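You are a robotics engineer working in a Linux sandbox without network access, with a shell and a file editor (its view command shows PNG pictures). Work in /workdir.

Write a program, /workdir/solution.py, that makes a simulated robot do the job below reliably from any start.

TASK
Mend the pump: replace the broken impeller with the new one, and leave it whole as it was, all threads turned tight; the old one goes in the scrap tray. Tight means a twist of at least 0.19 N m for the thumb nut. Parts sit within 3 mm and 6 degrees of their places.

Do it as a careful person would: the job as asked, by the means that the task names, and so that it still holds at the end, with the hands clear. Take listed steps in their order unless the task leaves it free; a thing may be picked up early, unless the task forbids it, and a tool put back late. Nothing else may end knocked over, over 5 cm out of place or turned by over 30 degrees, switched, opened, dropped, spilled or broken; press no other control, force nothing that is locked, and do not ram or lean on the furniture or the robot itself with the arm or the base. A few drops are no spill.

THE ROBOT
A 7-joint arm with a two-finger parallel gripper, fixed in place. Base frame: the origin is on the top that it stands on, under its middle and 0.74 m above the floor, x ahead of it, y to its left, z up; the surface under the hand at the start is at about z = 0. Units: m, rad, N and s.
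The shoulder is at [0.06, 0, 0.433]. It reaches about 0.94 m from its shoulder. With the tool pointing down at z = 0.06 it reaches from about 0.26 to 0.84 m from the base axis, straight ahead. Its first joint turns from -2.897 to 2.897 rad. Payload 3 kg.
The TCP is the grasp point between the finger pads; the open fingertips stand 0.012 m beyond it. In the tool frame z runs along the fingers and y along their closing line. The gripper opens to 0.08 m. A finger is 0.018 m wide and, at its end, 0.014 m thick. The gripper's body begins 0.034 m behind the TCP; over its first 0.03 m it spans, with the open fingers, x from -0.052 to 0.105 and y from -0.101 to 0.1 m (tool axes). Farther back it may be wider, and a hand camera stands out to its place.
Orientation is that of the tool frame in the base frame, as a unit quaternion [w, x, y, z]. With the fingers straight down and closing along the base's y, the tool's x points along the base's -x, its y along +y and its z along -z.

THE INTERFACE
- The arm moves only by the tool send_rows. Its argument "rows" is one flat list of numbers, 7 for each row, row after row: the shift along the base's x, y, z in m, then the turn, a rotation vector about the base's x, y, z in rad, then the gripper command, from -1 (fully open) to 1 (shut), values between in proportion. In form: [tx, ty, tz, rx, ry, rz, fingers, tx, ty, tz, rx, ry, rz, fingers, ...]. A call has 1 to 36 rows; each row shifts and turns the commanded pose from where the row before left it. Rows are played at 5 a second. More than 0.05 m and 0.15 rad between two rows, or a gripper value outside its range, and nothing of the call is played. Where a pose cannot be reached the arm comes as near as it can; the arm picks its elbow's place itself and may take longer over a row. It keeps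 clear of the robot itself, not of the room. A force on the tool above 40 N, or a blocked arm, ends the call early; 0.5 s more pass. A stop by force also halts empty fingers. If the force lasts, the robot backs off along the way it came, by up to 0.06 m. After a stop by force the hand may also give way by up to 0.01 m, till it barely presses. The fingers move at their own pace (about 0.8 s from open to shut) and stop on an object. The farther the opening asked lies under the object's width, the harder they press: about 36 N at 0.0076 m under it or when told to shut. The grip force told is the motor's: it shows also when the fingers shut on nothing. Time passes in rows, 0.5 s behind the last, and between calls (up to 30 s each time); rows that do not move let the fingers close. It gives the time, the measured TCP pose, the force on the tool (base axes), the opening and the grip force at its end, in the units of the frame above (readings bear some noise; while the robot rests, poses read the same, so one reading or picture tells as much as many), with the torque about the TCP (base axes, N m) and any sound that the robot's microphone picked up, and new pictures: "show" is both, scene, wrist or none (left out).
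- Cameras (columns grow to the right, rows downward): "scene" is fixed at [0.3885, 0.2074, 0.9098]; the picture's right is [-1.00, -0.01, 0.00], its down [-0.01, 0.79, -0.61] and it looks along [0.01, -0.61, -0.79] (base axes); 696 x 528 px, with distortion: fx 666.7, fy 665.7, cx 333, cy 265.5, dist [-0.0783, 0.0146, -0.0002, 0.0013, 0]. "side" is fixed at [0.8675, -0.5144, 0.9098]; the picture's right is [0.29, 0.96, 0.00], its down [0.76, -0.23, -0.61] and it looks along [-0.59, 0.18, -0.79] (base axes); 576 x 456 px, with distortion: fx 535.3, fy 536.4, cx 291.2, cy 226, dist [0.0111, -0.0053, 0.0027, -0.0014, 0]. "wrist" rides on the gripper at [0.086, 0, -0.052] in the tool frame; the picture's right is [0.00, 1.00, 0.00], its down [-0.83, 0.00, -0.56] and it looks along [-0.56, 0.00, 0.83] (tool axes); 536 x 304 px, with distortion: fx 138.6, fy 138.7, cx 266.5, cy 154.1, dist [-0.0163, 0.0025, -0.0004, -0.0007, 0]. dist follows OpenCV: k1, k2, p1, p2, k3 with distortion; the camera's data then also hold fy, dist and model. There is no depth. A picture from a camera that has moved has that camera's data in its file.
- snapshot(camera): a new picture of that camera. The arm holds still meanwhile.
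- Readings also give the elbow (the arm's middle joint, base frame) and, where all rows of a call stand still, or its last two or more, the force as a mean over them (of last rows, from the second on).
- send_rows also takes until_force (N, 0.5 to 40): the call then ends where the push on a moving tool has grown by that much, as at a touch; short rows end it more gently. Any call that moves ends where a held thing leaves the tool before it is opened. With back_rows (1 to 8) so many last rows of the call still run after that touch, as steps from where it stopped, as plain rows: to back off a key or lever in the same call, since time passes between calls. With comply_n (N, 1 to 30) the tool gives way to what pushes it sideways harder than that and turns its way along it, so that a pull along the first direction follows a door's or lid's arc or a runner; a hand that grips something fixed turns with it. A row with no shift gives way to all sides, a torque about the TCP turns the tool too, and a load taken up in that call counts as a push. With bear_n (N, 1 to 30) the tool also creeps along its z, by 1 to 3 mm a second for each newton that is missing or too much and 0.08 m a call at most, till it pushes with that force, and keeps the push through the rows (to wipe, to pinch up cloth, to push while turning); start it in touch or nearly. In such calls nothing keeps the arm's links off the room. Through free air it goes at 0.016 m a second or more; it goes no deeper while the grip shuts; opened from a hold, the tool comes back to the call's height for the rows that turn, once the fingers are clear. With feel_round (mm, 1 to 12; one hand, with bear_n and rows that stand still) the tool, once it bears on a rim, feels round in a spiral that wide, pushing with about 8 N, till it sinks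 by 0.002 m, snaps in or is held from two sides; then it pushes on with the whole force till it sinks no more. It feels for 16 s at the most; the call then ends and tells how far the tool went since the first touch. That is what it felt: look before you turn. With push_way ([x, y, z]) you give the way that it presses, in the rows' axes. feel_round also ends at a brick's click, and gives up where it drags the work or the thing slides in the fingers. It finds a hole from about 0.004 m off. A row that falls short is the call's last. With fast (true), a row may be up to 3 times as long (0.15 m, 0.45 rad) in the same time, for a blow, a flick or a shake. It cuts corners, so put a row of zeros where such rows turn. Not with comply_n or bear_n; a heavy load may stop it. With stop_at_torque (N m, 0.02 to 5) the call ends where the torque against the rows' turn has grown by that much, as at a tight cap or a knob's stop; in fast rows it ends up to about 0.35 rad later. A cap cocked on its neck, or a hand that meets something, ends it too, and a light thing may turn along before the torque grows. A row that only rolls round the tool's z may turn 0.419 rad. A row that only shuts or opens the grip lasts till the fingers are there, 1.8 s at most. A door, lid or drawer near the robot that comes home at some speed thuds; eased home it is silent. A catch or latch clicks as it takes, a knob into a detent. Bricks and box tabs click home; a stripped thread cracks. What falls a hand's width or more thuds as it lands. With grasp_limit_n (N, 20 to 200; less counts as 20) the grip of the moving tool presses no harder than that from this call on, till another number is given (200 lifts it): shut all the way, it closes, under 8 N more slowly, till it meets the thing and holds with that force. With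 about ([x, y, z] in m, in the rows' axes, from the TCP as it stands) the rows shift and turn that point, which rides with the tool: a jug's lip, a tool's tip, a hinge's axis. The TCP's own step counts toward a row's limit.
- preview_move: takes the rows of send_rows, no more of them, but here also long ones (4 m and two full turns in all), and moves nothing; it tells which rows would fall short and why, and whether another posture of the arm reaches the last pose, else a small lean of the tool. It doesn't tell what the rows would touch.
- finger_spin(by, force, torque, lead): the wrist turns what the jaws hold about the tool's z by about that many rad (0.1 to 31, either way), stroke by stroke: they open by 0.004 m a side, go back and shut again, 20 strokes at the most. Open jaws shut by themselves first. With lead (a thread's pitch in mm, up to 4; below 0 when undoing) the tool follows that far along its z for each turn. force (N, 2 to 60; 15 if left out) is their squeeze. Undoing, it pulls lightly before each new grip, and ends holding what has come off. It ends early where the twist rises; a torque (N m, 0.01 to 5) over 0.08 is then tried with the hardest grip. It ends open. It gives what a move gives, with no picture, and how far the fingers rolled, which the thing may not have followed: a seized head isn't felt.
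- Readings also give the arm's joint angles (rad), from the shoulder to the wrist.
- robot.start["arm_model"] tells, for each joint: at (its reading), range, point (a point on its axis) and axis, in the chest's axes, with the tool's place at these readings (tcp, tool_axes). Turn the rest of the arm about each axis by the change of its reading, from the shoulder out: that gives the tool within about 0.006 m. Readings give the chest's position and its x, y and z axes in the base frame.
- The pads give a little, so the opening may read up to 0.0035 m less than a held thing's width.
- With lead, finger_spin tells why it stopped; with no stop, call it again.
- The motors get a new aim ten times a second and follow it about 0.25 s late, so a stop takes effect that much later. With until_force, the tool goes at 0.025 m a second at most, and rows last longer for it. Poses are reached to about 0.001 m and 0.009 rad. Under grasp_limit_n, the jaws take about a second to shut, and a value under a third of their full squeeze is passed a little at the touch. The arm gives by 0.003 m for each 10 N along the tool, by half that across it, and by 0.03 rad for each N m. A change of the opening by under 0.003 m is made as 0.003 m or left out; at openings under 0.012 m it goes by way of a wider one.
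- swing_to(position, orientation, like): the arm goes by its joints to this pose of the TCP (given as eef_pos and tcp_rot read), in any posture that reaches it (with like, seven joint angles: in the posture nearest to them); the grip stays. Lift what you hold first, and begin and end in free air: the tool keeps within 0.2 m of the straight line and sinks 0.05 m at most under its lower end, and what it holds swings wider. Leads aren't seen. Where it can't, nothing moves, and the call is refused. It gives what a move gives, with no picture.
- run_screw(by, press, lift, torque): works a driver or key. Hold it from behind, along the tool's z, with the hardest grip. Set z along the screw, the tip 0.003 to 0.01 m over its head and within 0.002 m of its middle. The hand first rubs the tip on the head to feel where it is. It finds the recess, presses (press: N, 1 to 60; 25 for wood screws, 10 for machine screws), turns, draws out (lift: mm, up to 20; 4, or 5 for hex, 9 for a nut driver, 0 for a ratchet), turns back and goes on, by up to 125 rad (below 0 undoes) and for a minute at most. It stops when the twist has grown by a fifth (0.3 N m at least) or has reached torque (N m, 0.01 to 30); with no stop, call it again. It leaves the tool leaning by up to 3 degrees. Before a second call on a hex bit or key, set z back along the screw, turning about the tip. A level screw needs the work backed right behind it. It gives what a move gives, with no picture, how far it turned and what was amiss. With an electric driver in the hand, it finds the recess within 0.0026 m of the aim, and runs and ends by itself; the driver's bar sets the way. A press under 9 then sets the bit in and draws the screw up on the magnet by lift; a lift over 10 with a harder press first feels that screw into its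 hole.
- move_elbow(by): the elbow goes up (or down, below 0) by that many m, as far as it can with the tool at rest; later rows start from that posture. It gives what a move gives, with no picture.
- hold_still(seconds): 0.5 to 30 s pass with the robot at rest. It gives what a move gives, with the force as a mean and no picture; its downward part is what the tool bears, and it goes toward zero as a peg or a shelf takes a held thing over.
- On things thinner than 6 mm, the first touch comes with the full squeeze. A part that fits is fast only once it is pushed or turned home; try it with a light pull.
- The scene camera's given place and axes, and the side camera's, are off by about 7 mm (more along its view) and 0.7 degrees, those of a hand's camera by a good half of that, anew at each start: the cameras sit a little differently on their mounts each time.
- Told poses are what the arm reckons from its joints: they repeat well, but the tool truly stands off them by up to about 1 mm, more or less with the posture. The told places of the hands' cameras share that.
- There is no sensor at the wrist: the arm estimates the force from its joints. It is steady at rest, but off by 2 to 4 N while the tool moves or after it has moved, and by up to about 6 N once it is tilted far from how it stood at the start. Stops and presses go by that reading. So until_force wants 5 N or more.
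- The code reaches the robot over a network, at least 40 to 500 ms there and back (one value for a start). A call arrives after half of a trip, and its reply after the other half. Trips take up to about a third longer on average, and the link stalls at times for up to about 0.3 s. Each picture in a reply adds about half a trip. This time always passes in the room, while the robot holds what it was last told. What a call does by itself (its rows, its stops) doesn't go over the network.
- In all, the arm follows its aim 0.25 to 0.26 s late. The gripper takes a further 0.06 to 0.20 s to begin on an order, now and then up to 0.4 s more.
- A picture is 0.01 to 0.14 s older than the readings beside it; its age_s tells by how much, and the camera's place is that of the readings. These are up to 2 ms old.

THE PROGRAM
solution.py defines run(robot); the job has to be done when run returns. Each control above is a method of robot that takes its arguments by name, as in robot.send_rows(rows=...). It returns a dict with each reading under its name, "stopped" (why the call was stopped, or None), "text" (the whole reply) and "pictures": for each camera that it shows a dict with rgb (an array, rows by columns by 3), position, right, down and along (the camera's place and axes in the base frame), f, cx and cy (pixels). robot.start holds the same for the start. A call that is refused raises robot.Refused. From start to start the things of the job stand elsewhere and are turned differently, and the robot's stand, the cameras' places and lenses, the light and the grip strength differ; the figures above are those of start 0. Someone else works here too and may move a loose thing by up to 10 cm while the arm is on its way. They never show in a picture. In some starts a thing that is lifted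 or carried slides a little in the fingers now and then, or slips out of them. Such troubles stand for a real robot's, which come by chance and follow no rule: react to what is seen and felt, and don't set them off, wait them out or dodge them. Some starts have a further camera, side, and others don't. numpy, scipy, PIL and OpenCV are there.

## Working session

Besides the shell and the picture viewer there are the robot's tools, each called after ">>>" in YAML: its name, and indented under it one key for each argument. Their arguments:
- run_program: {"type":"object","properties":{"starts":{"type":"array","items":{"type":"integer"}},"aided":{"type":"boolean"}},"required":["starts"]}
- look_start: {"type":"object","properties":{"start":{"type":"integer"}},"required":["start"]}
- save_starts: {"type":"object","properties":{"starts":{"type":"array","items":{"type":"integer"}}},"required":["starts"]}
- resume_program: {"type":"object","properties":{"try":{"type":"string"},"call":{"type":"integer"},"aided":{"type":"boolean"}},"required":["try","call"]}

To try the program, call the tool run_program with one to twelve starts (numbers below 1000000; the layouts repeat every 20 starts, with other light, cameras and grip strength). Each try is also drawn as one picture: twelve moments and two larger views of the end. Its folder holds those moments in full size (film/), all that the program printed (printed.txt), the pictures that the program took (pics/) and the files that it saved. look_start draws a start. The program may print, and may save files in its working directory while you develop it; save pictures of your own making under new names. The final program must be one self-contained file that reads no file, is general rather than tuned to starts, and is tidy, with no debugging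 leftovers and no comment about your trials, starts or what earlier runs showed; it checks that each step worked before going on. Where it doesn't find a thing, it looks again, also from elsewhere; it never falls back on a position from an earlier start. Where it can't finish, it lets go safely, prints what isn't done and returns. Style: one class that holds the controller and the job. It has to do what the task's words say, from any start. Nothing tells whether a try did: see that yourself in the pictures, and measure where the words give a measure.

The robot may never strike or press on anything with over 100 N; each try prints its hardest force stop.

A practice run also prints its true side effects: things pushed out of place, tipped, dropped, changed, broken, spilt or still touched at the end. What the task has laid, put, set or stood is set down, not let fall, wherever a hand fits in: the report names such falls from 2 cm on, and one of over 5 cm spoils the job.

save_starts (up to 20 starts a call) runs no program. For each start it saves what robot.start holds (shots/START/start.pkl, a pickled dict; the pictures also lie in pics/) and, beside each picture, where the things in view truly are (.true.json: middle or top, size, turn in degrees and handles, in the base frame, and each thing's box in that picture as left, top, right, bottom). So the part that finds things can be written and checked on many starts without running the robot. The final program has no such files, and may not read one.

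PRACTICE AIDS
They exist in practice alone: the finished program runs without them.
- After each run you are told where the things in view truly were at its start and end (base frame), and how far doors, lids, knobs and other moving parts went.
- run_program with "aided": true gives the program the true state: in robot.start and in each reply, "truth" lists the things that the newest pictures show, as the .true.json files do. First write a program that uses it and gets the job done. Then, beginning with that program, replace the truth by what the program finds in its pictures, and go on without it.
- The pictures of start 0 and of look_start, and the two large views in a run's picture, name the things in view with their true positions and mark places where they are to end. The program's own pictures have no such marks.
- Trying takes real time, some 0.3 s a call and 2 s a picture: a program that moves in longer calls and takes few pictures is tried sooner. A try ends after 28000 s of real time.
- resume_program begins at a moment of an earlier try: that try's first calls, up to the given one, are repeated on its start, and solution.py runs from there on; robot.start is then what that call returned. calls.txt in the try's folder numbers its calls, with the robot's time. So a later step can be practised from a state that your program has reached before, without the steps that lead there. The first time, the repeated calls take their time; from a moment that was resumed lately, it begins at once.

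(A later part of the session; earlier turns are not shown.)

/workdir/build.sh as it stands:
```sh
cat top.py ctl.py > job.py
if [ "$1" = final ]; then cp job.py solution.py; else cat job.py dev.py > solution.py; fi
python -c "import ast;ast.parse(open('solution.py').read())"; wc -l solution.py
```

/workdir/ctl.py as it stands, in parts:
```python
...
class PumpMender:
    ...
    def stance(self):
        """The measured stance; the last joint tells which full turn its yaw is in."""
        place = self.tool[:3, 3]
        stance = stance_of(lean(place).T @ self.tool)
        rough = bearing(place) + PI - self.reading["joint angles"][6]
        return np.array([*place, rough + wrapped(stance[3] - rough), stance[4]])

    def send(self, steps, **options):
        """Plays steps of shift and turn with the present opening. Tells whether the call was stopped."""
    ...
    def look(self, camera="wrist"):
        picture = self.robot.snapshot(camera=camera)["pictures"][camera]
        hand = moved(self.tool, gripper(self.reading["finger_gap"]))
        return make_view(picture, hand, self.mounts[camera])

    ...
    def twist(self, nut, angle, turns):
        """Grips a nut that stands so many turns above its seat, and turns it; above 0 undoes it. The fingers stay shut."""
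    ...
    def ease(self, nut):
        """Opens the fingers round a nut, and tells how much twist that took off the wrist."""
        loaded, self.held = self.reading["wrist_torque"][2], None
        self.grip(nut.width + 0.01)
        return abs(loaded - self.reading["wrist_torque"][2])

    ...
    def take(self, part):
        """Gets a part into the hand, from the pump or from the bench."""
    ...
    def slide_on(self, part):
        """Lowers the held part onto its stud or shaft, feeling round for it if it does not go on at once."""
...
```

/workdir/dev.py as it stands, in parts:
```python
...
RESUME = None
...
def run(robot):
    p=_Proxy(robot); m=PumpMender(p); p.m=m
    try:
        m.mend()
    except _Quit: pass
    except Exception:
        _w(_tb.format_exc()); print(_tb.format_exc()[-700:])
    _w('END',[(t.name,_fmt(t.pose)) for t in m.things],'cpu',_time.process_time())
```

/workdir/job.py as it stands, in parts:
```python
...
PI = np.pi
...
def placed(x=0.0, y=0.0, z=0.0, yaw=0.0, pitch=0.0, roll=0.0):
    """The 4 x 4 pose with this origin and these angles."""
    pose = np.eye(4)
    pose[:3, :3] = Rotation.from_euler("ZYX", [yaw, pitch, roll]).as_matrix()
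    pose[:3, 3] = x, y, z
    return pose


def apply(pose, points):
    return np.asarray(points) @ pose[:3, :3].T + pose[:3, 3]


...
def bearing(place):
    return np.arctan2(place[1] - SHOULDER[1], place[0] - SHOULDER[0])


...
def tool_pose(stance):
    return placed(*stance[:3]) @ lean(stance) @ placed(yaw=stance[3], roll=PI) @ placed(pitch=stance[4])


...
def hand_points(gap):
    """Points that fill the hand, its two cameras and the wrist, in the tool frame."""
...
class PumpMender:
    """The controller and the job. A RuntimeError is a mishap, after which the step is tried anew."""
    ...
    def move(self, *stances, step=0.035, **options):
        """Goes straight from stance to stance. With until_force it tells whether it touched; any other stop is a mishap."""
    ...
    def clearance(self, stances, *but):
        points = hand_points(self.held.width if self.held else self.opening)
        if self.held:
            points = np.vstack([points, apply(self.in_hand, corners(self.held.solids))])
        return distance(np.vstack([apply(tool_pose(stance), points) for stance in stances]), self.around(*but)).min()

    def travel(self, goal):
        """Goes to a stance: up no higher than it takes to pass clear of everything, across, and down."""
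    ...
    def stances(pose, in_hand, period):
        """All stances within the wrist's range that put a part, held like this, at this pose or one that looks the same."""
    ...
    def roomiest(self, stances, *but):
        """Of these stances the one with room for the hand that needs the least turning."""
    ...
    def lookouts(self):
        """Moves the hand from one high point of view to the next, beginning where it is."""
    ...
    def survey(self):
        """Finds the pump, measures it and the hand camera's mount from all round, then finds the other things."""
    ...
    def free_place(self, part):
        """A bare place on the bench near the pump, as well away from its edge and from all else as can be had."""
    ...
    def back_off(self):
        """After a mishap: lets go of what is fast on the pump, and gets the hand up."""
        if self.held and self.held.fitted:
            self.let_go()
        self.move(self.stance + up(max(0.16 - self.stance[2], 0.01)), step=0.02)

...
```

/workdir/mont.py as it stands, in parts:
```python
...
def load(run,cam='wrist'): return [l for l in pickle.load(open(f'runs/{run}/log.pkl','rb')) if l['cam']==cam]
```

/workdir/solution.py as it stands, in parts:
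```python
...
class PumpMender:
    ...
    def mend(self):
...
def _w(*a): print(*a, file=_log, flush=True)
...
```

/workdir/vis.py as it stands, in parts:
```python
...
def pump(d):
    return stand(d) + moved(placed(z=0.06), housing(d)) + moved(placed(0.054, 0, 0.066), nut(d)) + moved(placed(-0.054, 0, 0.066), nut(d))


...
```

```bash
cd /workdir; awk '/^> screw_down/{n++} n==2' runs/016_start20/log.txt | grep "^#" | awk '{print $1,$2,$3,$6,$7,$9,$10,$11,$12,$13,$14,$15,$16,$17,$18}' | sed -n 28,100p; grep -v "^#" runs/016_start29/log.txt | grep -A12 "slide_on housing" | head -40 | cut -c1-200; grep -B6 -A4 feel_round runs/016_start29/log.txt | cut -c1-420 | head -50
```

```text
#398 send1 t=759.7 0.1152] y=320 q=[ 0.9 1.8 -2.7] F=[-0.6, 0.7, -0.7] Tz=0.05 gap=0.0354 
#399 send1 t=761.1 0.1151] y=320 q=[ 0.9 1.8 -2.7] F=[-0.9, 0.3, -1.0] Tz=0.07 gap=0.0249 
#400 send12 t=764.4 0.1144] y=39 q=[0.2 1.9 1.8] F=[-2.7, 6.0, 0.6] Tz=0.12 gap=0.0249  
#401 send1 t=766.1 0.1144] y=38 q=[0.2 1.9 1.8] F=[-1.1, 0.8, 0.6] Tz=0.15 gap=0.0349  
#402 send13 t=769.6 0.1152] y=321 q=[ 0.9 1.8 -2.7] F=[0.5, -0.2, -0.6] Tz=0.22 gap=0.0349 
#403 send1 t=770.6 0.1139] y=320 q=[ 0.9 1.8 -2.7] F=[0.2, 1.1, 0.0] Tz=0.24 gap=0.0349 
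#404 send1 t=771.9 0.1139] y=320 q=[ 0.9 1.8 -2.7] F=[0.3, 1.2, 0.0] Tz=0.23 gap=0.0244 
#405 send12 t=775.2 0.1128] y=39 q=[0.2 1.9 1.8] F=[-0.7, 5.0, 0.0] Tz=0.06 gap=0.0244  
#406 send1 t=776.5 0.1145] y=39 q=[0.2 1.9 1.8] F=[-0.6, -0.4, 0.3] Tz=0.01 gap=0.0355  
#407 send12 t=779.9 0.1142] y=320 q=[ 0.9 1.8 -2.7] F=[-0.4, 1.0, -0.6] Tz=0.12 gap=0.0355 
#408 send1 t=781.0 0.1143] y=320 q=[ 0.9 1.8 -2.7] F=[-0.3, 1.3, 0.1] Tz=0.08 gap=0.0355 
#409 send1 t=782.3 0.1142] y=320 q=[ 0.9 1.8 -2.7] F=[-0.2, 1.2, 0.2] Tz=0.11 gap=0.0246 
#410 send4 t=784.0 0.1139] y=228 q=[ 0.8 1.9 -1.1] F=[-3.6, 2.3, 0.1] Tz=0.05 gap=0.0246 
#411 send1 t=785.3 0.1141] y=229 q=[ 0.8 1.9 -1.1] F=[-0.1, -0.5, 0.0] Tz=-0.03 gap=0.0347 
#412 send1 t=786.4 0.114] y=229 q=[ 0.8 1.9 -1.1] F=[-0.3, -0.3, 0.0] Tz=-0.03 gap=0.0347 
#413 send1 t=787.7 0.114] y=229 q=[ 0.8 1.9 -1.1] F=[-2.5, 2.7, 0.8] Tz=-0.04 gap=0.0246 
#414 send4 t=790.2 0.1138] y=137 q=[0.6 1.9 0.3] F=[-0.9, 0.1, -0.8] Tz=0.26 gap=0.0244  
#415 send1 t=792.3 0.1141] y=137 q=[0.6 1.9 0.3] F=[-0.7, 0.9, 0.4] Tz=0.09 gap=0.0354  
#416 send1 t=793.5 0.1142] y=137 q=[0.6 1.9 0.3] F=[-0.9, 0.6, 0.3] Tz=0.09 gap=0.0354  
#417 send1 t=794.8 0.1142] y=137 q=[0.6 1.9 0.3] F=[-0.8, 0.2, 0.9] Tz=0.32 gap=0.0244  
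#418 send4 t=796.4 0.1137] y=45 q=[0.3 1.9 1.7] F=[-4.0, 1.0, 0.5] Tz=0.21 gap=0.0244  
#419 send1 t=798.1 0.1137] y=45 q=[0.3 1.9 1.7] F=[-0.9, -0.5, -0.6] Tz=0.03 gap=0.0354  
#420 send12 t=801.4 0.1141] y=321 q=[ 0.9 1.8 -2.7] F=[-0.3, 0.7, 0.0] Tz=0.03 gap=0.0354 
#421 send1 t=802.5 0.1144] y=320 q=[ 0.9 1.8 -2.7] F=[-0.8, 0.6, 0.3] Tz=0.06 gap=0.0354 
#422 send1 t=804.0 0.114] y=320 q=[ 0.9 1.8 -2.7] F=[-2.5, -2.4, 0.4] Tz=0.21 gap=0.0244 
#423 send4 t=805.8 0.1133] y=228 q=[ 0.8 1.9 -1.1] F=[-3.3, 0.9, 0.3] Tz=-0.01 gap=0.0246 
#424 send1 t=807.5 0.1134] y=228 q=[ 0.8 1.9 -1.1] F=[-0.2, 1.1, 0.4] Tz=-0.1 gap=0.0355 
#425 send1 t=808.7 0.1143] y=229 q=[ 0.8 1.8 -1.1] F=[-0.1, 1.0, -0.5] Tz=-0.06 gap=0.0355 
#426 send1 t=809.9 0.114] y=229 q=[ 0.8 1.9 -1.1] F=[-3.0, 3.6, 0.7] Tz=-0.12 gap=0.0244 
#427 send4 t=811.6 0.1144] y=137 q=[0.6 1.9 0.3] F=[-0.5, 1.3, -0.6] Tz=0.06 gap=0.0244  
#428 send1 t=813.1 0.1145] y=137 q=[0.6 1.9 0.3] F=[0.2, 0.9, -0.2] Tz=0.14 gap=0.0355  
#429 send1 t=814.2 0.1147] y=137 q=[0.6 1.9 0.3] F=[-0.6, 0.5, 0.8] Tz=0.12 gap=0.0355  
#430 send1 t=815.7 0.1135] y=137 q=[0.6 1.9 0.3] F=[0.5, 0.7, 0.5] Tz=-0.12 gap=0.0244  
#431 send4 t=818.1 0.1136] y=45 q=[0.3 1.9 1.7] F=[-0.6, -0.1, 0.5] Tz=0.0 gap=0.0244  
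#432 send1 t=820.4 0.114] y=45 q=[0.3 1.9 1.7] F=[0.3, 1.1, -0.7] Tz=0.08 gap=0.0354  
#433 send12 t=823.6 0.1139] y=321 q=[ 0.9 1.8 -2.7] F=[-0.9, 0.0, 0.4] Tz=0.18 gap=0.0354 
#434 send1 t=824.7 0.1141] y=320 q=[ 0.9 1.8 -2.7] F=[-1.1, -0.1, -0.4] Tz=0.17 gap=0.0354 
#435 send1 t=826.3 0.1141] y=320 q=[ 0.9 1.8 -2.7] F=[-1.9, -0.7, -0.3] Tz=0.29 gap=0.0246 
#436 send4 t=828.0 0.1135] y=229 q=[ 0.8 1.9 -1.1] F=[-5.4, -0.5, -1.3] Tz=0.18 gap=0.0244 
#437 send1 t=829.7 0.1148] y=228 q=[ 0.8 1.9 -1.1] F=[-0.4, -0.6, -1.0] Tz=0.01 gap=0.0354 
#438 send1 t=830.8 0.1133] y=228 q=[ 0.8 1.9 -1.1] F=[-0.9, 0.5, -0.7] Tz=0.05 gap=0.0354 
#439 send1 t=832.3 0.1139] y=228 q=[ 0.8 1.9 -1.1] F=[-0.7, 0.6, 0.5] Tz=0.08 gap=0.0244 
#440 send4 t=834.0 0.1132] y=137 q=[0.6 1.9 0.3] F=[-1.8, 0.8, 0.4] Tz=0.06 gap=0.0244  
#441 send1 t=835.2 0.1133] y=137 q=[0.6 1.9 0.3] F=[-0.7, 0.1, -0.2] Tz=0.01 gap=0.0355  
#442 send1 t=836.3 0.1144] y=137 q=[0.6 1.9 0.3] F=[-1.1, 1.3, -0.2] Tz=0.0 gap=0.0355  
#443 send1 t=837.9 0.1141] y=137 q=[0.6 1.9 0.3] F=[-1.8, 0.9, 0.3] Tz=0.09 gap=0.0244  
#444 send4 t=839.6 0.1137] y=45 q=[0.3 1.9 1.7] F=[-1.8, 2.1, -0.2] Tz=0.1 gap=0.0244  
#445 send1 t=841.2 0.1137] y=45 q=[0.3 1.9 1.7] F=[-0.8, 0.9, -0.4] Tz=-0.08 gap=0.0354  
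#446 send12 t=844.5 0.1138] y=321 q=[ 1. 1.8 -2.7] F=[0.3, 0.5, -0.6] Tz=0.07 gap=0.0354 
#447 send1 t=845.7 0.1142] y=320 q=[ 1. 1.8 -2.7] F=[-0.3, 0.8, -0.9] Tz=0.08 gap=0.0354 
#448 send1 t=847.0 0.1143] y=320 q=[ 1. 1.8 -2.7] F=[-0.3, -0.1, -0.2] Tz=-0.01 gap=0.0246 
#449 send4 t=848.6 0.1135] y=229 q=[ 0.8 1.9 -1.1] F=[-3.1, 1.2, 0.5] Tz=0.11 gap=0.0244 
#450 send1 t=850.4 0.1135] y=228 q=[ 0.8 1.9 -1.1] F=[-0.7, 0.0, 0.5] Tz=-0.04 gap=0.0355 
#451 send1 t=851.5 0.1149] y=228 q=[ 0.8 1.9 -1.1] F=[-0.6, 2.1, 0.8] Tz=-0.05 gap=0.0355 
#452 send1 t=852.7 0.1148] y=228 q=[ 0.8 1.9 -1.1] F=[-4.7, 5.0, 1.4] Tz=0.05 gap=0.0244 
#453 send4 t=854.5 0.1143] y=137 q=[0.6 1.9 0.4] F=[-1.2, -1.4, 0.3] Tz=0.15 gap=0.0246  
#454 send1 t=855.8 0.1147] y=137 q=[0.6 1.9 0.4] F=[-1.2, -0.2, 0.0] Tz=0.08 gap=0.0355  
#455 send1 t=856.8 0.1147] y=137 q=[0.6 1.9 0.3] F=[-0.1, 0.3, -1.0] Tz=0.06 gap=0.0355  
#456 send1 t=858.2 0.1145] y=137 q=[0.6 1.9 0.3] F=[-1.0, -0.6, 1.0] Tz=-0.14 gap=0.0244  
#457 send4 t=859.9 0.1142] y=45 q=[0.3 1.9 1.7] F=[-3.3, 1.3, 0.2] Tz=0.27 gap=0.0244  
#458 send1 t=861.6 0.1142] y=45 q=[0.3 1.9 1.7] F=[-0.1, 1.2, 0.3] Tz=0.1 gap=0.0354  
#459 send12 t=864.9 0.1139] y=321 q=[ 0.9 1.8 -2.7] F=[-1.4, 0.7, -0.2] Tz=-0.08 gap=0.0354 
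#460 send1 t=866.1 0.1142] y=320 q=[ 0.9 1.8 -2.7] F=[-1.6, 0.2, -0.4] Tz=-0.04 gap=0.0354 
#461 send1 t=867.5 0.1142] y=320 q=[ 0.9 1.8 -2.7] F=[-2.1, -0.3, -1.0] Tz=0.02 gap=0.0248 
#462 send4 t=869.1 0.1138] y=229 q=[ 0.8 1.9 -1.1] F=[-1.2, -0.8, 0.5] Tz=0.15 gap=0.0248 
#463 send1 t=870.6 0.114] y=229 q=[ 0.8 1.9 -1.1] F=[0.9, 0.4, -0.4] Tz=0.15 gap=0.0347 
#464 send1 t=871.7 0.114] y=229 q=[ 0.8 1.9 -1.1] F=[0.9, 0.5, -0.4] Tz=0.16 gap=0.0347 
#465 send1 t=873.2 0.1141] y=229 q=[ 0.8 1.9 -1.1] F=[-0.5, 0.7, 0.6] Tz=-0.01 gap=0.0246 
#466 send4 t=875.0 0.1138] y=137 q=[0.6 1.9 0.3] F=[-1.4, 0.2, -0.5] Tz=0.08 gap=0.0246  
#467 send1 t=876.3 0.1148] y=137 q=[0.6 1.9 0.3] F=[-0.8, 0.7, 0.2] Tz=0.0 gap=0.0355  
#468 send1 t=877.4 0.1133] y=137 q=[0.6 1.9 0.3] F=[-1.0, 1.5, -0.5] Tz=0.07 gap=0.0355  
#469 send1 t=878.7 0.1132] y=137 q=[0.6 1.9 0.3] F=[-2.2, -0.9, -0.6] Tz=-0.12 gap=0.0244  
#470 send4 t=880.4 0.1128] y=46 q=[0.3 1.9 1.7] F=[-1.7, 0.6, 0.5] Tz=0.3 gap=0.0244  
> slide_on housing
      true in hand [-14.   3.   3.] tilt 0
      fit [ -0.4  -0.5   0.8   4.  -17.6] 0.34
      true in hand [-14.   2.   2.] tilt 0
      fit [-0.4 -0.8  0.2  2.9 -0.1] 0.33
      true in hand [-14.   2.   1.] tilt 2
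      fit [ -0.   -0.6  -0.4 -13.1   8.5] 0.31
> put_aside housing
      true in hand [-13.   2.   1.] tilt 1
      fit [-0.1 -0.6 -0.1 -8.4  4.8] 0.29
> free_place housing
      true in hand [-13.   2.   1.] tilt 1
      true in hand [-13.   2.   1.] tilt 1
--
! slide_on housing the housing does not go on
! refit housing the housing does not go on
> back_off 
> refit housing
> pick_up housing
      settle 7 ['0.50(0.2939,-0.2578,0.0000,99.1)']
      settle 7 ['0.43(0.2941,-0.2579,0.0000,99.1)']
> slide_on housing
      true in hand [-13.  -0.   4.] tilt 1
      fit [ 0.1 -0.9  0.6  2.9  3.8] 0.5
> refit thumb nut
> pick_up thumb nut
      settle 2 ['0.61(0.5233,-0.3861,0.0000,0.0)']
      settle 2 ['0.55(0.5239,-0.3862,0.0000,0.0)']
> slide_on thumb nut
      true in hand [ 0.  0. 23.] tilt 0
      fit [ 0.6  0.1 -0.6 -0.3  0. ] 0.72
> screw_down thumb nut
> ease thumb nut
      = 0.04
#204 snap wrist
      true in hand [-14.   3.   3.] tilt 0
      fit [ -0.4  -0.5   0.8   4.  -17.6] 0.34
#205 send1  t=316.4 p=[0.3826, -0.4665, 0.1314] y=225 pi=1 q=[ 0.6  2.1 -1.3] F=[-0.3, 0.8, 0.4] Tz=0.14 gap=0.0571 
#206 send15 {'until_force': 6} t=318.8 p=[0.3826, -0.4669, 0.1104] y=225 pi=1 q=[ 0.5  2.1 -1.2] F=[0.2, 1.7, 1.1] Tz=0.1 gap=0.0571 stopped in row 9: the force on the tool changed by as much as was asked; the commanded pose now lies on the row's line, as far along as the tool got
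#207 send8 {'until_force': 6} t=319.9 p=[0.3823, -0.4672, 0.1103] y=225 pi=1 q=[ 0.5  2.1 -1.2] F=[0.2, 1.0, 2.6] Tz=0.08 gap=0.0571 stopped in row 3: the force on the tool changed by as much as was asked; the commanded pose now lies on the row's line, as far along as the tool got
#208 send3 {'bear_n': 8, 'feel_round': 4} t=337.1 p=[0.3839, -0.4676, 0.1102] y=225 pi=0 q=[ 0.5  2.1 -1.3] F=[-1.0, 2.0, 6.5] Tz=0.09 gap=0.057 the tool went since the first touch: [0.0014, 0.0001, -0.0001]
#209 send8 {'until_force': 6} t=338.3 p=[0.3834, -0.4672, 0.1106] y=225 pi=0 q=[ 0.5  2.1 -1.3] F=[0.3, -0.5, 0.7] Tz=0.02 gap=0.057 stopped in row 2: the force on the tool changed by as much as was asked; the commanded pose now lies on the row's line, as far along as the tool got
#210 send3  t=339.5 p=[0.3834, -0.4664, 0.1315] y=225 pi=0 q=[ 0.5  2.1 -1.3] F=[-0.1, -0.6, 0.1] Tz=0.09 gap=0.057 
#211 snap wrist
      true in hand [-14.   2.   2.] tilt 0
      fit [-0.4 -0.8  0.2  2.9 -0.1] 0.33
#212 send1  t=340.5 p=[0.3832, -0.4674, 0.1312] y=225 pi=1 q=[ 0.5  2.1 -1.3] F=[0.2, -0.4, -1.0] Tz=0.11 gap=0.057 
#213 send15 {'until_force': 6} t=343.1 p=[0.3839, -0.4679, 0.1106] y=225 pi=0 q=[ 0.5  2.1 -1.3] F=[-1.8, -0.7, 0.9] Tz=0.04 gap=0.057 stopped in row 10: the force on the tool changed by as much as was asked; the commanded pose now lies on the row's line, as far along as the tool got
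#214 send8 {'until_force': 6} t=344.2 p=[0.3825, -0.4679, 0.1103] y=225 pi=0 q=[ 0.5  2.1 -1.3] F=[1.0, 0.5, -1.2] Tz=-0.05 gap=0.057 stopped in row 3: the force on the tool changed by as much as was asked; the commanded pose now lies on the row's line, as far along as the tool got
#215 send3 {'bear_n': 8, 'feel_round': 4} t=361.4 p=[0.3879, -0.4665, 0.1067] y=226 pi=0 q=[ 0.5  2.  -1.3] F=[3.6, 1.2, 6.7] Tz=-0.09 gap=0.057 the tool went since the first touch: [0.0046, 0.0021, -0.0035]
#216 send7 {'until_force': 6} t=362.3 p=[0.387, -0.4664, 0.1068] y=226 pi=0 q=[ 0.5  2.  -1.3] F=[0.3, -0.9, 0.8] Tz=0.07 gap=0.057 stopped in row 2: the force on the tool changed by as much as was asked; the commanded pose now lies on the row's line, as far along as the tool got
#217 send3  t=363.5 p=[0.3868, -0.4659, 0.1315] y=226 pi=0 q=[ 0.5  2.1 -1.3] F=[0.9, 1.7, -0.8] Tz=-0.06 gap=0.057 
#218 snap wrist
      true in hand [-14.   2.   1.] tilt 2
      fit [ -0.   -0.6  -0.4 -13.1   8.5] 0.31
#219 send1  t=364.5 p=[0.3835, -0.467, 0.1326] y=225 pi=1 q=[ 0.5  2.1 -1.3] F=[1.3, -0.6, -0.7] Tz=0.03 gap=0.057 
#220 send15 {'until_force': 6} t=366.9 p=[0.3833, -0.4678, 0.1113] y=225 pi=1 q=[ 0.5  2.1 -1.3] F=[0.0, 1.3, 1.8] Tz=-0.01 gap=0.057 stopped in row 9: the force on the tool changed by as much as was asked; the commanded pose now lies on the row's line, as far along as the tool got
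#221 send8 {'until_force': 6} t=368.0 p=[0.3828, -0.4681, 0.1108] y=225 pi=1 q=[ 0.5  2.1 -1.3] F=[2.4, 0.2, 0.8] Tz=0.16 gap=0.057 stopped in row 3: the force on the tool changed by as much as was asked; the commanded pose now lies on the row's line, as far along as the tool got
#222 send3 {'bear_n': 8, 'feel_round': 4} t=385.2 p=[0.3836, -0.468, 0.1099] y=224 pi=1 q=[ 0.4  2.1 -1.3] F=[-2.1, -1.9, 7.6] Tz=-0.13 gap=0.057 the tool went since the first touch: [0.0007, 0.0003, -0.0002]
#223 send8 {'until_force': 6} t=386.2 p=[0.3841, -0.4681, 0.1099] y=224 pi=1 q=[ 0.4  2.1 -1.3] F=[0.3, -1.5, 0.6] Tz=-0.02 gap=0.057 stopped in row 2: the force on the tool changed by as much as was asked; the commanded pose now lies on the row's line, as far along as the tool got
#224 send3  t=387.4 p=[0.3841, -0.4681, 0.1315] y=224 pi=1 q=[ 0.5  2.1 -1.3] F=[0.0, 1.2, 0.1] Tz=-0.02 gap=0.057 
> put_aside housing
#225 snap wrist
```

```bash
cd /workdir; cat > res.py <<'E'
# python res.py RUN STATECALL script.py  -> solution.py that restores the state and runs script(m)
import sys, pickle, numpy as np, subprocess
subprocess.run('sh build.sh',shell=True)
st=pickle.load(open(f'runs/{sys.argv[1]}/snaps/state{sys.argv[2]}.pkl','rb'))
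L=lambda a: None if a is None else np.asarray(a).tolist()
T=st['things']
S=dict(poses=[L(t.pose) for t in T],fitted=[bool(t.fitted) for t in T],mounts={k:L(v) for k,v in st['mounts'].items()},opening=st['opening'],
       held=next((i for i,t in enumerate(T) if t is st['held']),None),in_hand=L(st['in_hand']),call=int(sys.argv[2]))
open('solution.py','a').write(f'\nRESUME={S!r}\n'+open(sys.argv[3]).read())
E
python - <<'E'
d=open('/workdir/dev.py').read()
d=d.replace('''    try:
        m.mend()
''','''    try:
        if RESUME:
            A=lambda a: None if a is None else np.array(a)
            for t,P,f in zip(m.things,RESUME['poses'],RESUME['fitted']): t.pose,t.fitted=A(P),f
            m.mounts={k:A(v) for k,v in RESUME['mounts'].items()}; m.opening=RESUME['opening']; m.in_hand=A(RESUME['in_hand'])
            m.held=None if RESUME['held'] is None else m.things[RESUME['held']]; p.n=RESUME['call']
            script(m)
        else: m.mend()
''')
open('/workdir/dev.py','w').write(d)
E
ls runs/016_start22/snaps/state* ; ls runs/016_start20/snaps/state*; sed -n '/> refit housing/,/> slide_on/p' runs/016_start29/log.txt | head -22 | cut -c1-200; sed -n '/> put_aside housing/,/> scrap/p' runs/016_start29/log.txt | head -32 | cut -c1-200
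```

```text
runs/016_start22/snaps/state153.pkl
runs/016_start22/snaps/state169.pkl
runs/016_start22/snaps/state183.pkl
runs/016_start22/snaps/state198.pkl
runs/016_start22/snaps/state213.pkl
runs/016_start22/snaps/state29.pkl
runs/016_start22/snaps/state290.pkl
runs/016_start22/snaps/state91.pkl
runs/016_start20/snaps/state149.pkl
runs/016_start20/snaps/state159.pkl
runs/016_start20/snaps/state181.pkl
runs/016_start20/snaps/state203.pkl
runs/016_start20/snaps/state217.pkl
runs/016_start20/snaps/state237.pkl
runs/016_start20/snaps/state25.pkl
runs/016_start20/snaps/state252.pkl
runs/016_start20/snaps/state261.pkl
runs/016_start20/snaps/state282.pkl
runs/016_start20/snaps/state357.pkl
runs/016_start20/snaps/state502.pkl
runs/016_start20/snaps/state503.pkl
runs/016_start20/snaps/state87.pkl
> refit housing
> pick_up housing
#195 send9  t=302.5 p=[0.2938, -0.2579, 0.0772] y=180 pi=0 q=[-0.1  2.7  0. ] F=[0.8, 0.9, 0.5] Tz=0.01 gap=0.0801 
#196 snap wrist
      settle 7 ['0.52(0.2930,-0.2577,0.0000,90.1)']
#197 send2  t=303.9 p=[0.2928, -0.258, 0.0776] y=180 pi=0 q=[-0.1  2.7  0. ] F=[1.3, 1.0, 0.7] Tz=-0.01 gap=0.0801 
#198 send1  t=304.7 p=[0.2932, -0.2578, 0.0628] y=180 pi=-0 q=[-0.2  2.6  0. ] F=[0.3, -0.5, -0.6] Tz=0.12 gap=0.0801 
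#199 send11 {'until_force': 6} t=307.5 p=[0.2936, -0.2577, 0.0318] y=180 pi=0 q=[-0.3  2.6  0.1] F=[0.3, 0.5, 0.4] Tz=0.15 gap=0.0801 
#200 snap wrist
      settle 7 ['0.44(0.2933,-0.2574,0.0000,90.2)']
#201 send1  t=309.6 p=[0.2933, -0.2581, 0.0318] y=180 pi=0 q=[-0.3  2.6  0.1] F=[0.2, -0.1, -0.6] Tz=0.14 gap=0.0576 
#202 send4 {'until_force': 15} t=311.0 p=[0.2934, -0.2578, 0.0522] y=180 pi=0 q=[-0.2  2.6  0.1] F=[-0.4, 0.1, 1.6] Tz=-0.01 gap=0.0576 
> slide_on housing
> refit housing
> pick_up housing
#237 send5  t=402.6 p=[0.2942, -0.2583, 0.0774] y=189 pi=-0 q=[-0.1  2.7 -0.2] F=[-0.3, 0.0, -0.2] Tz=0.18 gap=0.0799 
#238 snap wrist
      settle 7 ['0.50(0.2939,-0.2578,0.0000,99.1)']
#239 send2  t=404.1 p=[0.2943, -0.258, 0.0778] y=189 pi=0 q=[-0.1  2.7 -0.2] F=[-0.9, -0.2, -0.5] Tz=0.11 gap=0.0799 
#240 send1  t=404.9 p=[0.2926, -0.2571, 0.0626] y=189 pi=0 q=[-0.2  2.7 -0.2] F=[-1.8, 1.9, 2.8] Tz=0.18 gap=0.0799 
#241 send11 {'until_force': 6} t=407.7 p=[0.2945, -0.2583, 0.0327] y=189 pi=-0 q=[-0.3  2.6 -0.2] F=[-0.3, -0.5, 3.1] Tz=0.24 gap=0.0799 
#242 snap wrist
> put_aside housing
#150 send7  t=237.8 p=[0.383, -0.467, 0.1373] y=225 pi=0 q=[ 0.6  2.1 -1.3] F=[2.6, 0.0, 1.1] Tz=0.1 gap=0.0734 
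#151 send1  t=238.5 p=[0.3825, -0.4673, 0.1231] y=225 pi=-0 q=[ 0.5  2.1 -1.3] F=[0.8, -0.1, 1.6] Tz=0.15 gap=0.0734 
#152 send11 {'until_force': 6} t=241.3 p=[0.3827, -0.4672, 0.0921] y=225 pi=-0 q=[ 0.5  2.  -1.2] F=[0.5, 1.1, 1.2] Tz=0.18 gap=0.0734 
#153 send1  t=243.1 p=[0.3827, -0.4669, 0.092] y=225 pi=-0 q=[ 0.5  2.  -1.2] F=[2.5, 0.9, 1.1] Tz=0.07 gap=0.0576 
#154 send9 {'until_force': 15} t=245.5 p=[0.3827, -0.4668, 0.1344] y=225 pi=0 q=[ 0.6  2.1 -1.3] F=[2.9, 0.8, 0.6] Tz=-0.21 gap=0.0576 
#155 snap wrist
      true in hand [-14.  -0.   2.] tilt 1
      fit [-0.4 -0.9 -0.2  0.4 12.1] 0.5
> free_place housing
#156 snap scene
      true in hand [-14.  -0.   2.] tilt 1
#157 snap wrist
      true in hand [-14.  -0.   2.] tilt 1
#158 snap side
      true in hand [-14.  -0.   2.] tilt 1
      = [ 0.293 -0.257  0.   ]
#159 send17  t=250.6 p=[0.2927, -0.2569, 0.052] y=179 pi=-1 q=[-0.3  2.6  0.1] F=[0.7, -1.5, 0.9] Tz=-0.05 gap=0.0576 
#160 send1  t=251.4 p=[0.2917, -0.2573, 0.0432] y=179 pi=-1 q=[-0.3  2.6  0.1] F=[0.1, -0.8, 0.3] Tz=0.11 gap=0.0576 
#161 send7 {'until_force': 6} t=253.2 p=[0.293, -0.2574, 0.0318] y=179 pi=-0 q=[-0.3  2.6  0.1] F=[2.7, -0.4, -1.2] Tz=-0.03 gap=0.0576 stopped in row 6: the force on the tool changed by as much as wa
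#162 send3 {'until_force': 6} t=254.3 p=[0.293, -0.2582, 0.0312] y=179 pi=-0 q=[-0.3  2.6  0.1] F=[1.2, 0.2, 1.6] Tz=0.06 gap=0.0576 stopped in row 2: the force on the tool changed by as much as was a
#163 send1  t=255.5 p=[0.2927, -0.2575, 0.0314] y=179 pi=-0 q=[-0.3  2.6  0.1] F=[1.0, 1.5, 0.0] Tz=0.02 gap=0.0738 
#164 send3  t=256.7 p=[0.2924, -0.2579, 0.0769] y=179 pi=0 q=[-0.1  2.7  0. ] F=[3.4, 0.6, -0.5] Tz=0.11 gap=0.0738 
#165 snap wrist
      settle 7 ['0.52(0.2937,-0.2577,0.0000,90.1)']
> scrap broken impeller
> put_aside housing
#225 snap wrist
      true in hand [-13.   2.   1.] tilt 1
      fit [-0.1 -0.6 -0.1 -8.4  4.8] 0.29
> free_place housing
#226 snap scene
```

```bash
cd /workdir; cat > s1.py <<'E'
def script(m):
    nut=m.nuts[0]
    def yaw():
        m.look()
        return [(t['yaw'],t['centre'][2]) for t in m.robot.truth if t['name']=='thumb nut' and np.linalg.norm(np.subtract(t['centre'][:2],m.stance[:2]))<.01]
    m.take(nut); m.slide_on(nut); m.ease(nut)
    turns=6
    for i in range(7):
        turns-=4.9/6.283; m.twist(nut,-4.9,turns); m.ease(nut); print(i,yaw())
    for k in range(4):
        r=m.reading=m.robot.finger_spin(by=6.0,force=20,torque=0.3,lead=1.0)
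        print(r['time_s'],r['stopped'],[l for l in r['text'].split('\n') if not l.startswith(_SKIP)],yaw())
    m.opening=0.036
    for k in range(2):
        m.twist(nut,-0.01,0); T=[]
        for j in range(12):
            m.send([(0,0,0,0,0,-0.09)]); T.append(m.reading['wrist_torque'][2])
        print(T,m.ease(nut),m.reading['wrist_torque'][2],yaw())
E
python res.py 016_start22 213 s1.py
```

```text
896 solution.py
```

>>> resume_program:
  try: "runs/016_start22"
  call: 213
  aided: true

```text
start 22: the program ran to its end; ended at 548 s after 98 calls; force stops 0; side effects: none; picture: runs/017_start22/film.png
truly, at the start (base frame, m): new impeller middle [0.217, -0.316, 0.013], turned 126.0 degrees; pump housing middle [0.321, -0.457, 0.09], turned 135.0 degrees; thumb nut middle [0.349, -0.505, 0.091], turned 135.0 degrees; thumb nut middle [0.273, -0.429, 0.091], turned 135.0 degrees; scrap top [0.005, -0.274, 0.004], turned 124.0 degrees
truly, at the end (base frame, m): new impeller middle [0.311, -0.467, 0.077], turned 137.0 degrees; pump housing middle [0.32, -0.457, 0.09], turned 135.0 degrees; thumb nut middle [0.37, -0.316, 0.025], turned 142.0 degrees; thumb nut middle [0.273, -0.428, 0.091], turned 131.0 degrees; scrap top [0.005, -0.274, 0.004], turned 124.0 degrees; leaflet middle [0.097, -0.669, 0.133], turned 150.0 degrees; scrap tray middle [0.005, -0.274, 0.013], turned 124.0 degrees
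0 [(-112.0, 0.096)]
1 [(-33.0, 0.095)]
2 [(45.0, 0.095)]
3 [(124.0, 0.094)]
4 [(-157.0, 0.093)]
5 [(-78.0, 0.092)]
6 [(1.0, 0.092)]
459.2 the twist at the wrist rose to the torque asked for ['fingers rolled: 3.176', 'strokes: 3', 'stopped: the twist at the wrist rose to the torque asked for'] [(147.0, 0.091)]
471.5 the twist at the wrist rose to the torque asked for ['fingers rolled: 0.035', 'strokes: 2', 'stopped: the twist at the wrist rose to the torque asked for'] [(144.0, 0.091)]
503.9 the twist at the wrist rose to the torque asked for ['fingers rolled: 1.1', 'strokes: 4', 'stopped: the twist at the wrist rose to the torque asked for'] [(143.0, 0.091)]
517.8 the twist at the wrist rose to the torque asked for ['fingers rolled: 0.367', 'strokes: 2', 'stopped: the twist at the wrist rose to the torque asked for'] [(143.0, 0.091)]
[0.38, 0.58, 0.65, 0.37, -0.1, 0.01, 0.12, 0.36, 0.33, 0.39, 0.27, 0.2] 0.19 0.01 [(132.0, 0.091)]
[0.21, 0.5, 0.38, 0.27, 0.23, 0.05, 0.27, 0.3, 0.45, 0.37, 0.11, -0.04] 0.04 0.0 [(131.0, 0.091)]
```

```bash
cd /workdir; for s in 20 22 23 24 27 28 29 30 32 33 34 35; do echo "== $s"; grep -B1 "^      fit" runs/016_start$s/log.txt | grep -A1 "true in hand" | grep -v "^--" | paste - - | sed 's/  */ /g' | cut -c1-120; done; grep -h "finger_force\|grip" runs/016_start22/calls.txt | head -3
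```

```text
== 20
 true in hand [-0. -0. 24.] tilt 1	 fit [ 1.1 -0.5 0.1 5.8 0. ] 0.75
 true in hand [-1. 0. 24.] tilt 0	 fit [ 0.4 -0.3 0.3 -2.8 0. ] 0.66
 true in hand [-14. -1. 3.] tilt 1	 fit [-0.7 -0.4 -0.2 0. 1. ] 0.46
 true in hand [-12. -0. 3.] tilt 0	 fit [ 0.3 -0.4 -0.3 -1.2 3.8] 0.57
 true in hand [ 1. -0. 16.] tilt 0	 fit [ 1.3 -0.2 -0.7 12.5 -6. ] 0.48
 true in hand [-14. -0. 2.] tilt 0	 fit [ 0.1 -0.5 -0.1 2.5 2. ] 0.48
 true in hand [ 0. -0. 26.] tilt 1	 fit [ 0.9 0.5 0.7 -0.4 0. ] 0.7
 true in hand [ 1. -0. 23.] tilt 1	 fit [ 0.6 0. -0.2 3.3 0. ] 0.72
 true in hand [ 0. -0. 24.] tilt 0	 fit [-0.4 -0.2 0.2 0.8 0. ] 0.77
== 22
 true in hand [-0. 0. 23.] tilt 0	 fit [ 0.5 -0. -0.2 0.7 0. ] 0.74
 true in hand [ 1. -0. 24.] tilt 0	 fit [ 0.1 -0.3 -0.1 2.3 0. ] 0.71
 true in hand [-14. 0. 3.] tilt 1	 fit [-0.5 0.7 -0. 0. -0.7] 0.56
 true in hand [ 1. 1. 16.] tilt 0	 fit [ 1.9 0.5 -0.7 9.7 7. ] 0.57
 true in hand [-15. -0. 1.] tilt 0	 fit [-1.1 0.2 -0. -0.4 0.8] 0.56
 true in hand [-1. 0. 23.] tilt 1	 fit [ 1.5 0.4 -0.6 0.4 0. ] 0.72
 true in hand [-0. 0. 22.] tilt 1	 fit [ 0.5 -0.2 -0.8 7.1 0. ] 0.63
== 23
 true in hand [ 1. -1. 25.] tilt 1	 fit [ 1.5 0.4 -0.2 -5.5 0. ] 0.74
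 true in hand [ 1. -0. 24.] tilt 1	 fit [ 1.1 0.5 -0.1 -9.7 0. ] 0.71
 true in hand [-16. -0. 2.] tilt 0	 fit [-0.1 0.4 -0.2 4. 0.1] 0.56
 true in hand [ 0. 0. 16.] tilt 0	 fit [ 0.1 0.6 0.1 -7.1 -20.8] 0.56
 true in hand [-16. 0. 3.] tilt 0	 fit [-0.3 0.3 -0.1 -2.3 -2. ] 0.56
 true in hand [-1. 0. 23.] tilt 1	 fit [ 0.3 -0.1 -0.6 0.1 0. ] 0.71
 true in hand [-1. 1. 23.] tilt 0	 fit [ 0.1 -0.6 -0.6 -2.7 0. ] 0.69
== 24
 true in hand [-1. 0. 23.] tilt 1	 fit [ 0.9 -0.9 -0.1 6. 0. ] 0.65
 true in hand [-2. -0. 23.] tilt 1	 fit [ 0.2 -0.7 -0.1 -8.7 0. ] 0.63
 true in hand [-13. 0. 3.] tilt 0	 fit [-0.1 -0.7 0. -2.1 1.1] 0.52
 true in hand [ 2. 0. 17.] tilt 0	 fit [ 0.3 -0. 0. 5.3 -11.6] 0.5
 true in hand [-12. 1. 2.] tilt 0	 fit [ 0.3 -0.3 0.3 -0.8 2.6] 0.52
 true in hand [ 1. 1. 23.] tilt 0	 fit [ 1. 0.7 -0.2 -1.3 0. ] 0.67
 true in hand [ 1. 0. 22.] tilt 1	 fit [ 0.7 0.2 -0.5 1.3 0. ] 0.69
== 27
 true in hand [-0. 1. 24.] tilt 0	 fit [ 1. -0.2 -0.2 -1.6 0. ] 0.78
== 28
 true in hand [-1. -0. 24.] tilt 1	 fit [-0.6 -0.8 -0.3 11.6 0. ] 0.69
 true in hand [-0. 1. 23.] tilt 0	 fit [ 0.1 -0.5 -0.1 -2.4 0. ] 0.7
 true in hand [-14. -0. 2.] tilt 0	 fit [-0.1 -0.1 -0.7 0.7 -2.1] 0.5
 true in hand [ 0. 0. 16.] tilt 0	 fit [ 0.6 0.5 -0.5 2.3 -9.5] 0.57
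 true in hand [-14. -1. 2.] tilt 0	 fit [-1.1 -0.3 -0.4 -2.5 -2.9] 0.47
 true in hand [ 0. -0. 22.] tilt 1	 fit [ 1.1 0.3 -0.3 0.8 0. ] 0.74
 true in hand [ 1. -0. 23.] tilt 1	 fit [ 0.5 -0.1 -0.4 4.1 0. ] 0.74
== 29
 true in hand [-1. -0. 23.] tilt 0	 fit [ 0.5 -0.4 -0.2 2. 0. ] 0.75
 true in hand [ 1. -0. 23.] tilt 1	 fit [ 1. -0.1 0.2 -20.6 0. ] 0.71
 true in hand [-14. -0. 2.] tilt 1	 fit [-0.4 -0.9 -0.2 0.4 12.1] 0.5
 true in hand [ 1. -0. 16.] tilt 0	 fit [ 1.6 -0.8 -0.6 13.1 1.1] 0.47
 true in hand [-14. 3. 3.] tilt 0	 fit [ -0.4 -0.5 0.8 4. -17.6] 0.34
 true in hand [-14. 2. 2.] tilt 0	 fit [-0.4 -0.8 0.2 2.9 -0.1] 0.33
 true in hand [-14. 2. 1.] tilt 2	 fit [ -0. -0.6 -0.4 -13.1 8.5] 0.31
 true in hand [-13. 2. 1.] tilt 1	 fit [-0.1 -0.6 -0.1 -8.4 4.8] 0.29
 true in hand [-13. -0. 4.] tilt 1	 fit [ 0.1 -0.9 0.6 2.9 3.8] 0.5
 true in hand [ 0. 0. 23.] tilt 0	 fit [ 0.6 0.1 -0.6 -0.3 0. ] 0.72
 true in hand [ 0. -0. 23.] tilt 1	 fit [ 0.7 0.1 -0.5 3.6 0. ] 0.73
== 30
 true in hand [-1. 0. 24.] tilt 2	 fit [-0. -0.5 -0.2 17.7 0. ] 0.71
 true in hand [-1. 0. 24.] tilt 0	 fit [ 0.1 -0.5 0.2 -7.9 0. ] 0.6
 true in hand [-13. 0. 1.] tilt 0	 fit [-0.2 -0.6 -0. -3.2 3.1] 0.49
 true in hand [ 3. -0. 16.] tilt 0	 fit [ 1.5 0.3 -1. 9. 0. ] 0.49
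 true in hand [-14. 2. 2.] tilt 0	 fit [-0.9 -0.3 -0.6 -4.7 78.7] 0.42
 true in hand [ 1. 1. 23.] tilt 0	 fit [-0. 0.3 -0.5 3.1 0. ] 0.69
 true in hand [ 1. -1. 24.] tilt 0	 fit [0.5 0.3 0. 1.2 0. ] 0.67
== 32
 true in hand [-1. -0. 23.] tilt 0	 fit [ 1. -0.3 -0.1 0.6 0. ] 0.78
 true in hand [-1. -0. 23.] tilt 0	 fit [ 1.9 -0.3 0. -1. 0. ] 0.72
 true in hand [-15. -0. 1.] tilt 0	 fit [ 0.4 -1.1 -0. -0.1 4.1] 0.53
 true in hand [ 2. 1. 16.] tilt 0	 fit [ 1.2 0.4 -0.6 12.8 -4.3] 0.59
 true in hand [-15. 0. 3.] tilt 0	 fit [-0.4 -0.5 0. 1.7 1.7] 0.53
 true in hand [-1. 1. 23.] tilt 2	 fit [-0.8 0.3 -0.7 1.6 0. ] 0.58
 true in hand [ 0. 0. 22.] tilt 1	 fit [-0.1 0. -0.8 6.8 0. ] 0.66
== 33
 true in hand [-0. 0. 23.] tilt 1	 fit [ 2.1 0.4 -0.1 -9.8 0. ] 0.7
 true in hand [-0. 1. 24.] tilt 0	 fit [ 0.9 0.6 0.1 -5.9 0. ] 0.61
 true in hand [-15. -0. 3.] tilt 0	 fit [-0.2 -0.9 -0. -0.5 4.6] 0.51
 true in hand [ 2. -0. 16.] tilt 0	 fit [ 0.5 -0.6 0.5 -13.2 8.8] 0.51
 true in hand [-14. 1. 1.] tilt 0	 fit [ 0.6 -0.4 -0.3 0.2 0.7] 0.53
 true in hand [-1. 0. 23.] tilt 0	 fit [-0.3 -0.2 -0.4 1.6 0. ] 0.7
 true in hand [ 0. 1. 22.] tilt 1	 fit [-0.3 -0.2 -0.6 -0.9 0. ] 0.66
== 34
 true in hand [ 1. 0. 23.] tilt 1	 fit [-0.8 -0.3 -0. 10.6 0. ] 0.66
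 true in hand [ 1. 1. 24.] tilt 0	 fit [-0.3 -0.6 -0. -5.9 0. ] 0.65
 true in hand [-12. -0. 3.] tilt 0	 fit [ 0.1 0.1 0.1 -3.1 -3. ] 0.41
 true in hand [-0. 0. 14.] tilt 0	 fit [ 2.1 0.7 -0.4 10.2 -3.9] 0.46
 true in hand [-14. 1. 2.] tilt 1	 fit [-1.3 0.4 0.4 6.4 76.2] 0.42
 true in hand [-0. -1. 22.] tilt 1	 fit [ 0.5 0.3 -0.4 -0.1 0. ] 0.59
 true in hand [-1. -1. 23.] tilt 0	 fit [ 0.4 0.6 -0.1 2.1 0. ] 0.7
== 35
 true in hand [-0. -0. 24.] tilt 0	 fit [ 0.6 -0. -0.1 -0.1 0. ] 0.79
 true in hand [ 0. -1. 22.] tilt 1	 fit [ 0.3 -0.4 -0.5 0.7 0. ] 0.73
 true in hand [-0. 0. 24.] tilt 0	 fit [ 1.4 0.2 0.1 -3. 0. ] 0.75
 true in hand [-14. 0. 3.] tilt 0	 fit [ 0.3 -1. -0.1 -2.5 -0.3] 0.54
 true in hand [ 2. 0. 18.] tilt 0	 fit [ 1.2 -0.1 -0.2 6.6 14.1] 0.6
 true in hand [-14. 1. 3.] tilt 0	 fit [-0.4 -0.6 -0.1 -0.9 -0.3] 0.56
 true in hand [ 0. -0. 22.] tilt 0	 fit [ 0.5 0.4 -0.2 0.5 0. ] 0.7
```

```bash
cd /workdir; cat > s2.py <<'E'
# drop test: take everything off, then let each part fall and collect pictures
PumpMender.back_off=_back
def _try(m,f,*a):
    for _ in range(4):
        try: f(*a); return True
        except RuntimeError as e:
            _w('mishap',e)
            try: m.back_off()
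            except RuntimeError: pass
    return False
def _mend(m):
    m.survey()
    rng=np.random.default_rng(int(abs(m.mounts['wrist'][0,3])*1e9)%100000)
    parts=[*m.nuts,m.housing,m.old]
    for p in parts:
        if not _try(m,m.put_aside,p): return
    a,b=rng.permutation(2); c=rng.integers(3)
    plan=[(m.nuts[0],False),([m.old,m.new][a],False),(m.nuts[1],True),([m.old,m.new][b],c>0),(m.housing,c==0)]
    for part,on_pump in plan:
        def drop():
            m.take(part)
            if on_pump:
                r=rng.uniform(0.005,0.07); w=rng.uniform(PI,2*PI); seat=m.pump.pose@part.seat
                place=seat[:3,3]+m.pump.pose[:3,:3]@(r*np.cos(w),r*np.sin(w),0); place[2]=part.mouth+.014; pitch=0
            else:
                place=m.free_place(part)+(0,0,rng.uniform(.05,.09)); pitch=rng.uniform(.5,1.15)
            st=m.roomiest(m.stances(placed(*place),m.in_hand,0))
            if pitch: st[3]=bearing(st)+2*PI-rng.uniform(0,1.2); st[2]+=.02
            m.travel(st); st[4]=-pitch
            if pitch:
                if hand_low(st)<.03: st[4]=pitch
                m.move(st)
            m.held=None; part.pose=None; m.opening=.08
            w=rng.uniform(0,6.3); m.send([(.015*np.cos(w),.015*np.sin(w),0,0,0,0)]*3)
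            m.move(np.array([*m.stance[:2],.2,m.stance[3],0]))
            T=[]
            _w('COLLECT',part.name,'call',m.robot.n,'pump' if on_pump else 'bench')
            for k,_ in enumerate(m.lookouts()):
                for cam in m.mounts: m.look(cam); T+=m.robot.truth or []
                if k==1: break
            known=[x.pose[:3,3] for x in m.things if x.pose is not None and x.name==part.name]
            key={'housing':'housing','thumb nut':'nut','broken impeller':'broken','new impeller':'new'}[part.name]
            cs=[x for x in T if key in x['name'] and all(np.linalg.norm(np.subtract(x['centre'],p)[:2])>.004 for p in known)]
            if not cs: print('not seen',part.name); return
            t=cs[-1]; P=apply(np.linalg.inv(m.pump.pose),t['centre'])
            msg=f"{key} {'P' if on_pump else 'B'} {np.round(P*1e3).astype(int)} tilt {t['tilt']} z {t['foot_top_z']}"
            _w('DROP',msg,t); print(msg)
            part.pose=placed(*t['centre'][:2],max(t['foot_top_z'][0],0))
            for r in (1.7,3.8,5.9):
                s=np.array([*t['centre'][:2],t['foot_top_z'][1]+.04,bearing(t['centre'])+r,0])
                while m.clearance([s])<.012: s[2]+=.01
                m.travel(s); m.look()
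            _w('COLLECTED',m.robot.n)
            _pk.dump({k:v for k,v in m.__dict__.items() if k!='robot'},open(f'snaps/state{m.robot.n}.pkl','wb'))
        _try(m,drop)
def hand_low(st): return apply(tool_pose(st),hand_points(.05))[:,2].min()
PumpMender.mend=_mend
E
python - <<'E'
import sys; sys.path.insert(0,'/workdir')
from job import *
for p in (-1,1):
    T=tool_pose(np.array([.5,0,.1,0,p])); print(p,T[:3,0].round(2),T[:3,2].round(2))
E
sh build.sh; cat s2.py >> solution.py
```

```text
-1 [ 0.54 -0.   -0.84] [-0.84 -0.   -0.54]
1 [0.54 0.   0.84] [ 0.84 -0.   -0.54]
896 solution.py
```

```bash
cd /workdir; sed -i 's/m.travel(st); st\[4\]=-pitch/m.travel(st); st[4]=pitch/' s2.py; sh build.sh; cat s2.py >> solution.py
```

```text
896 solution.py
```

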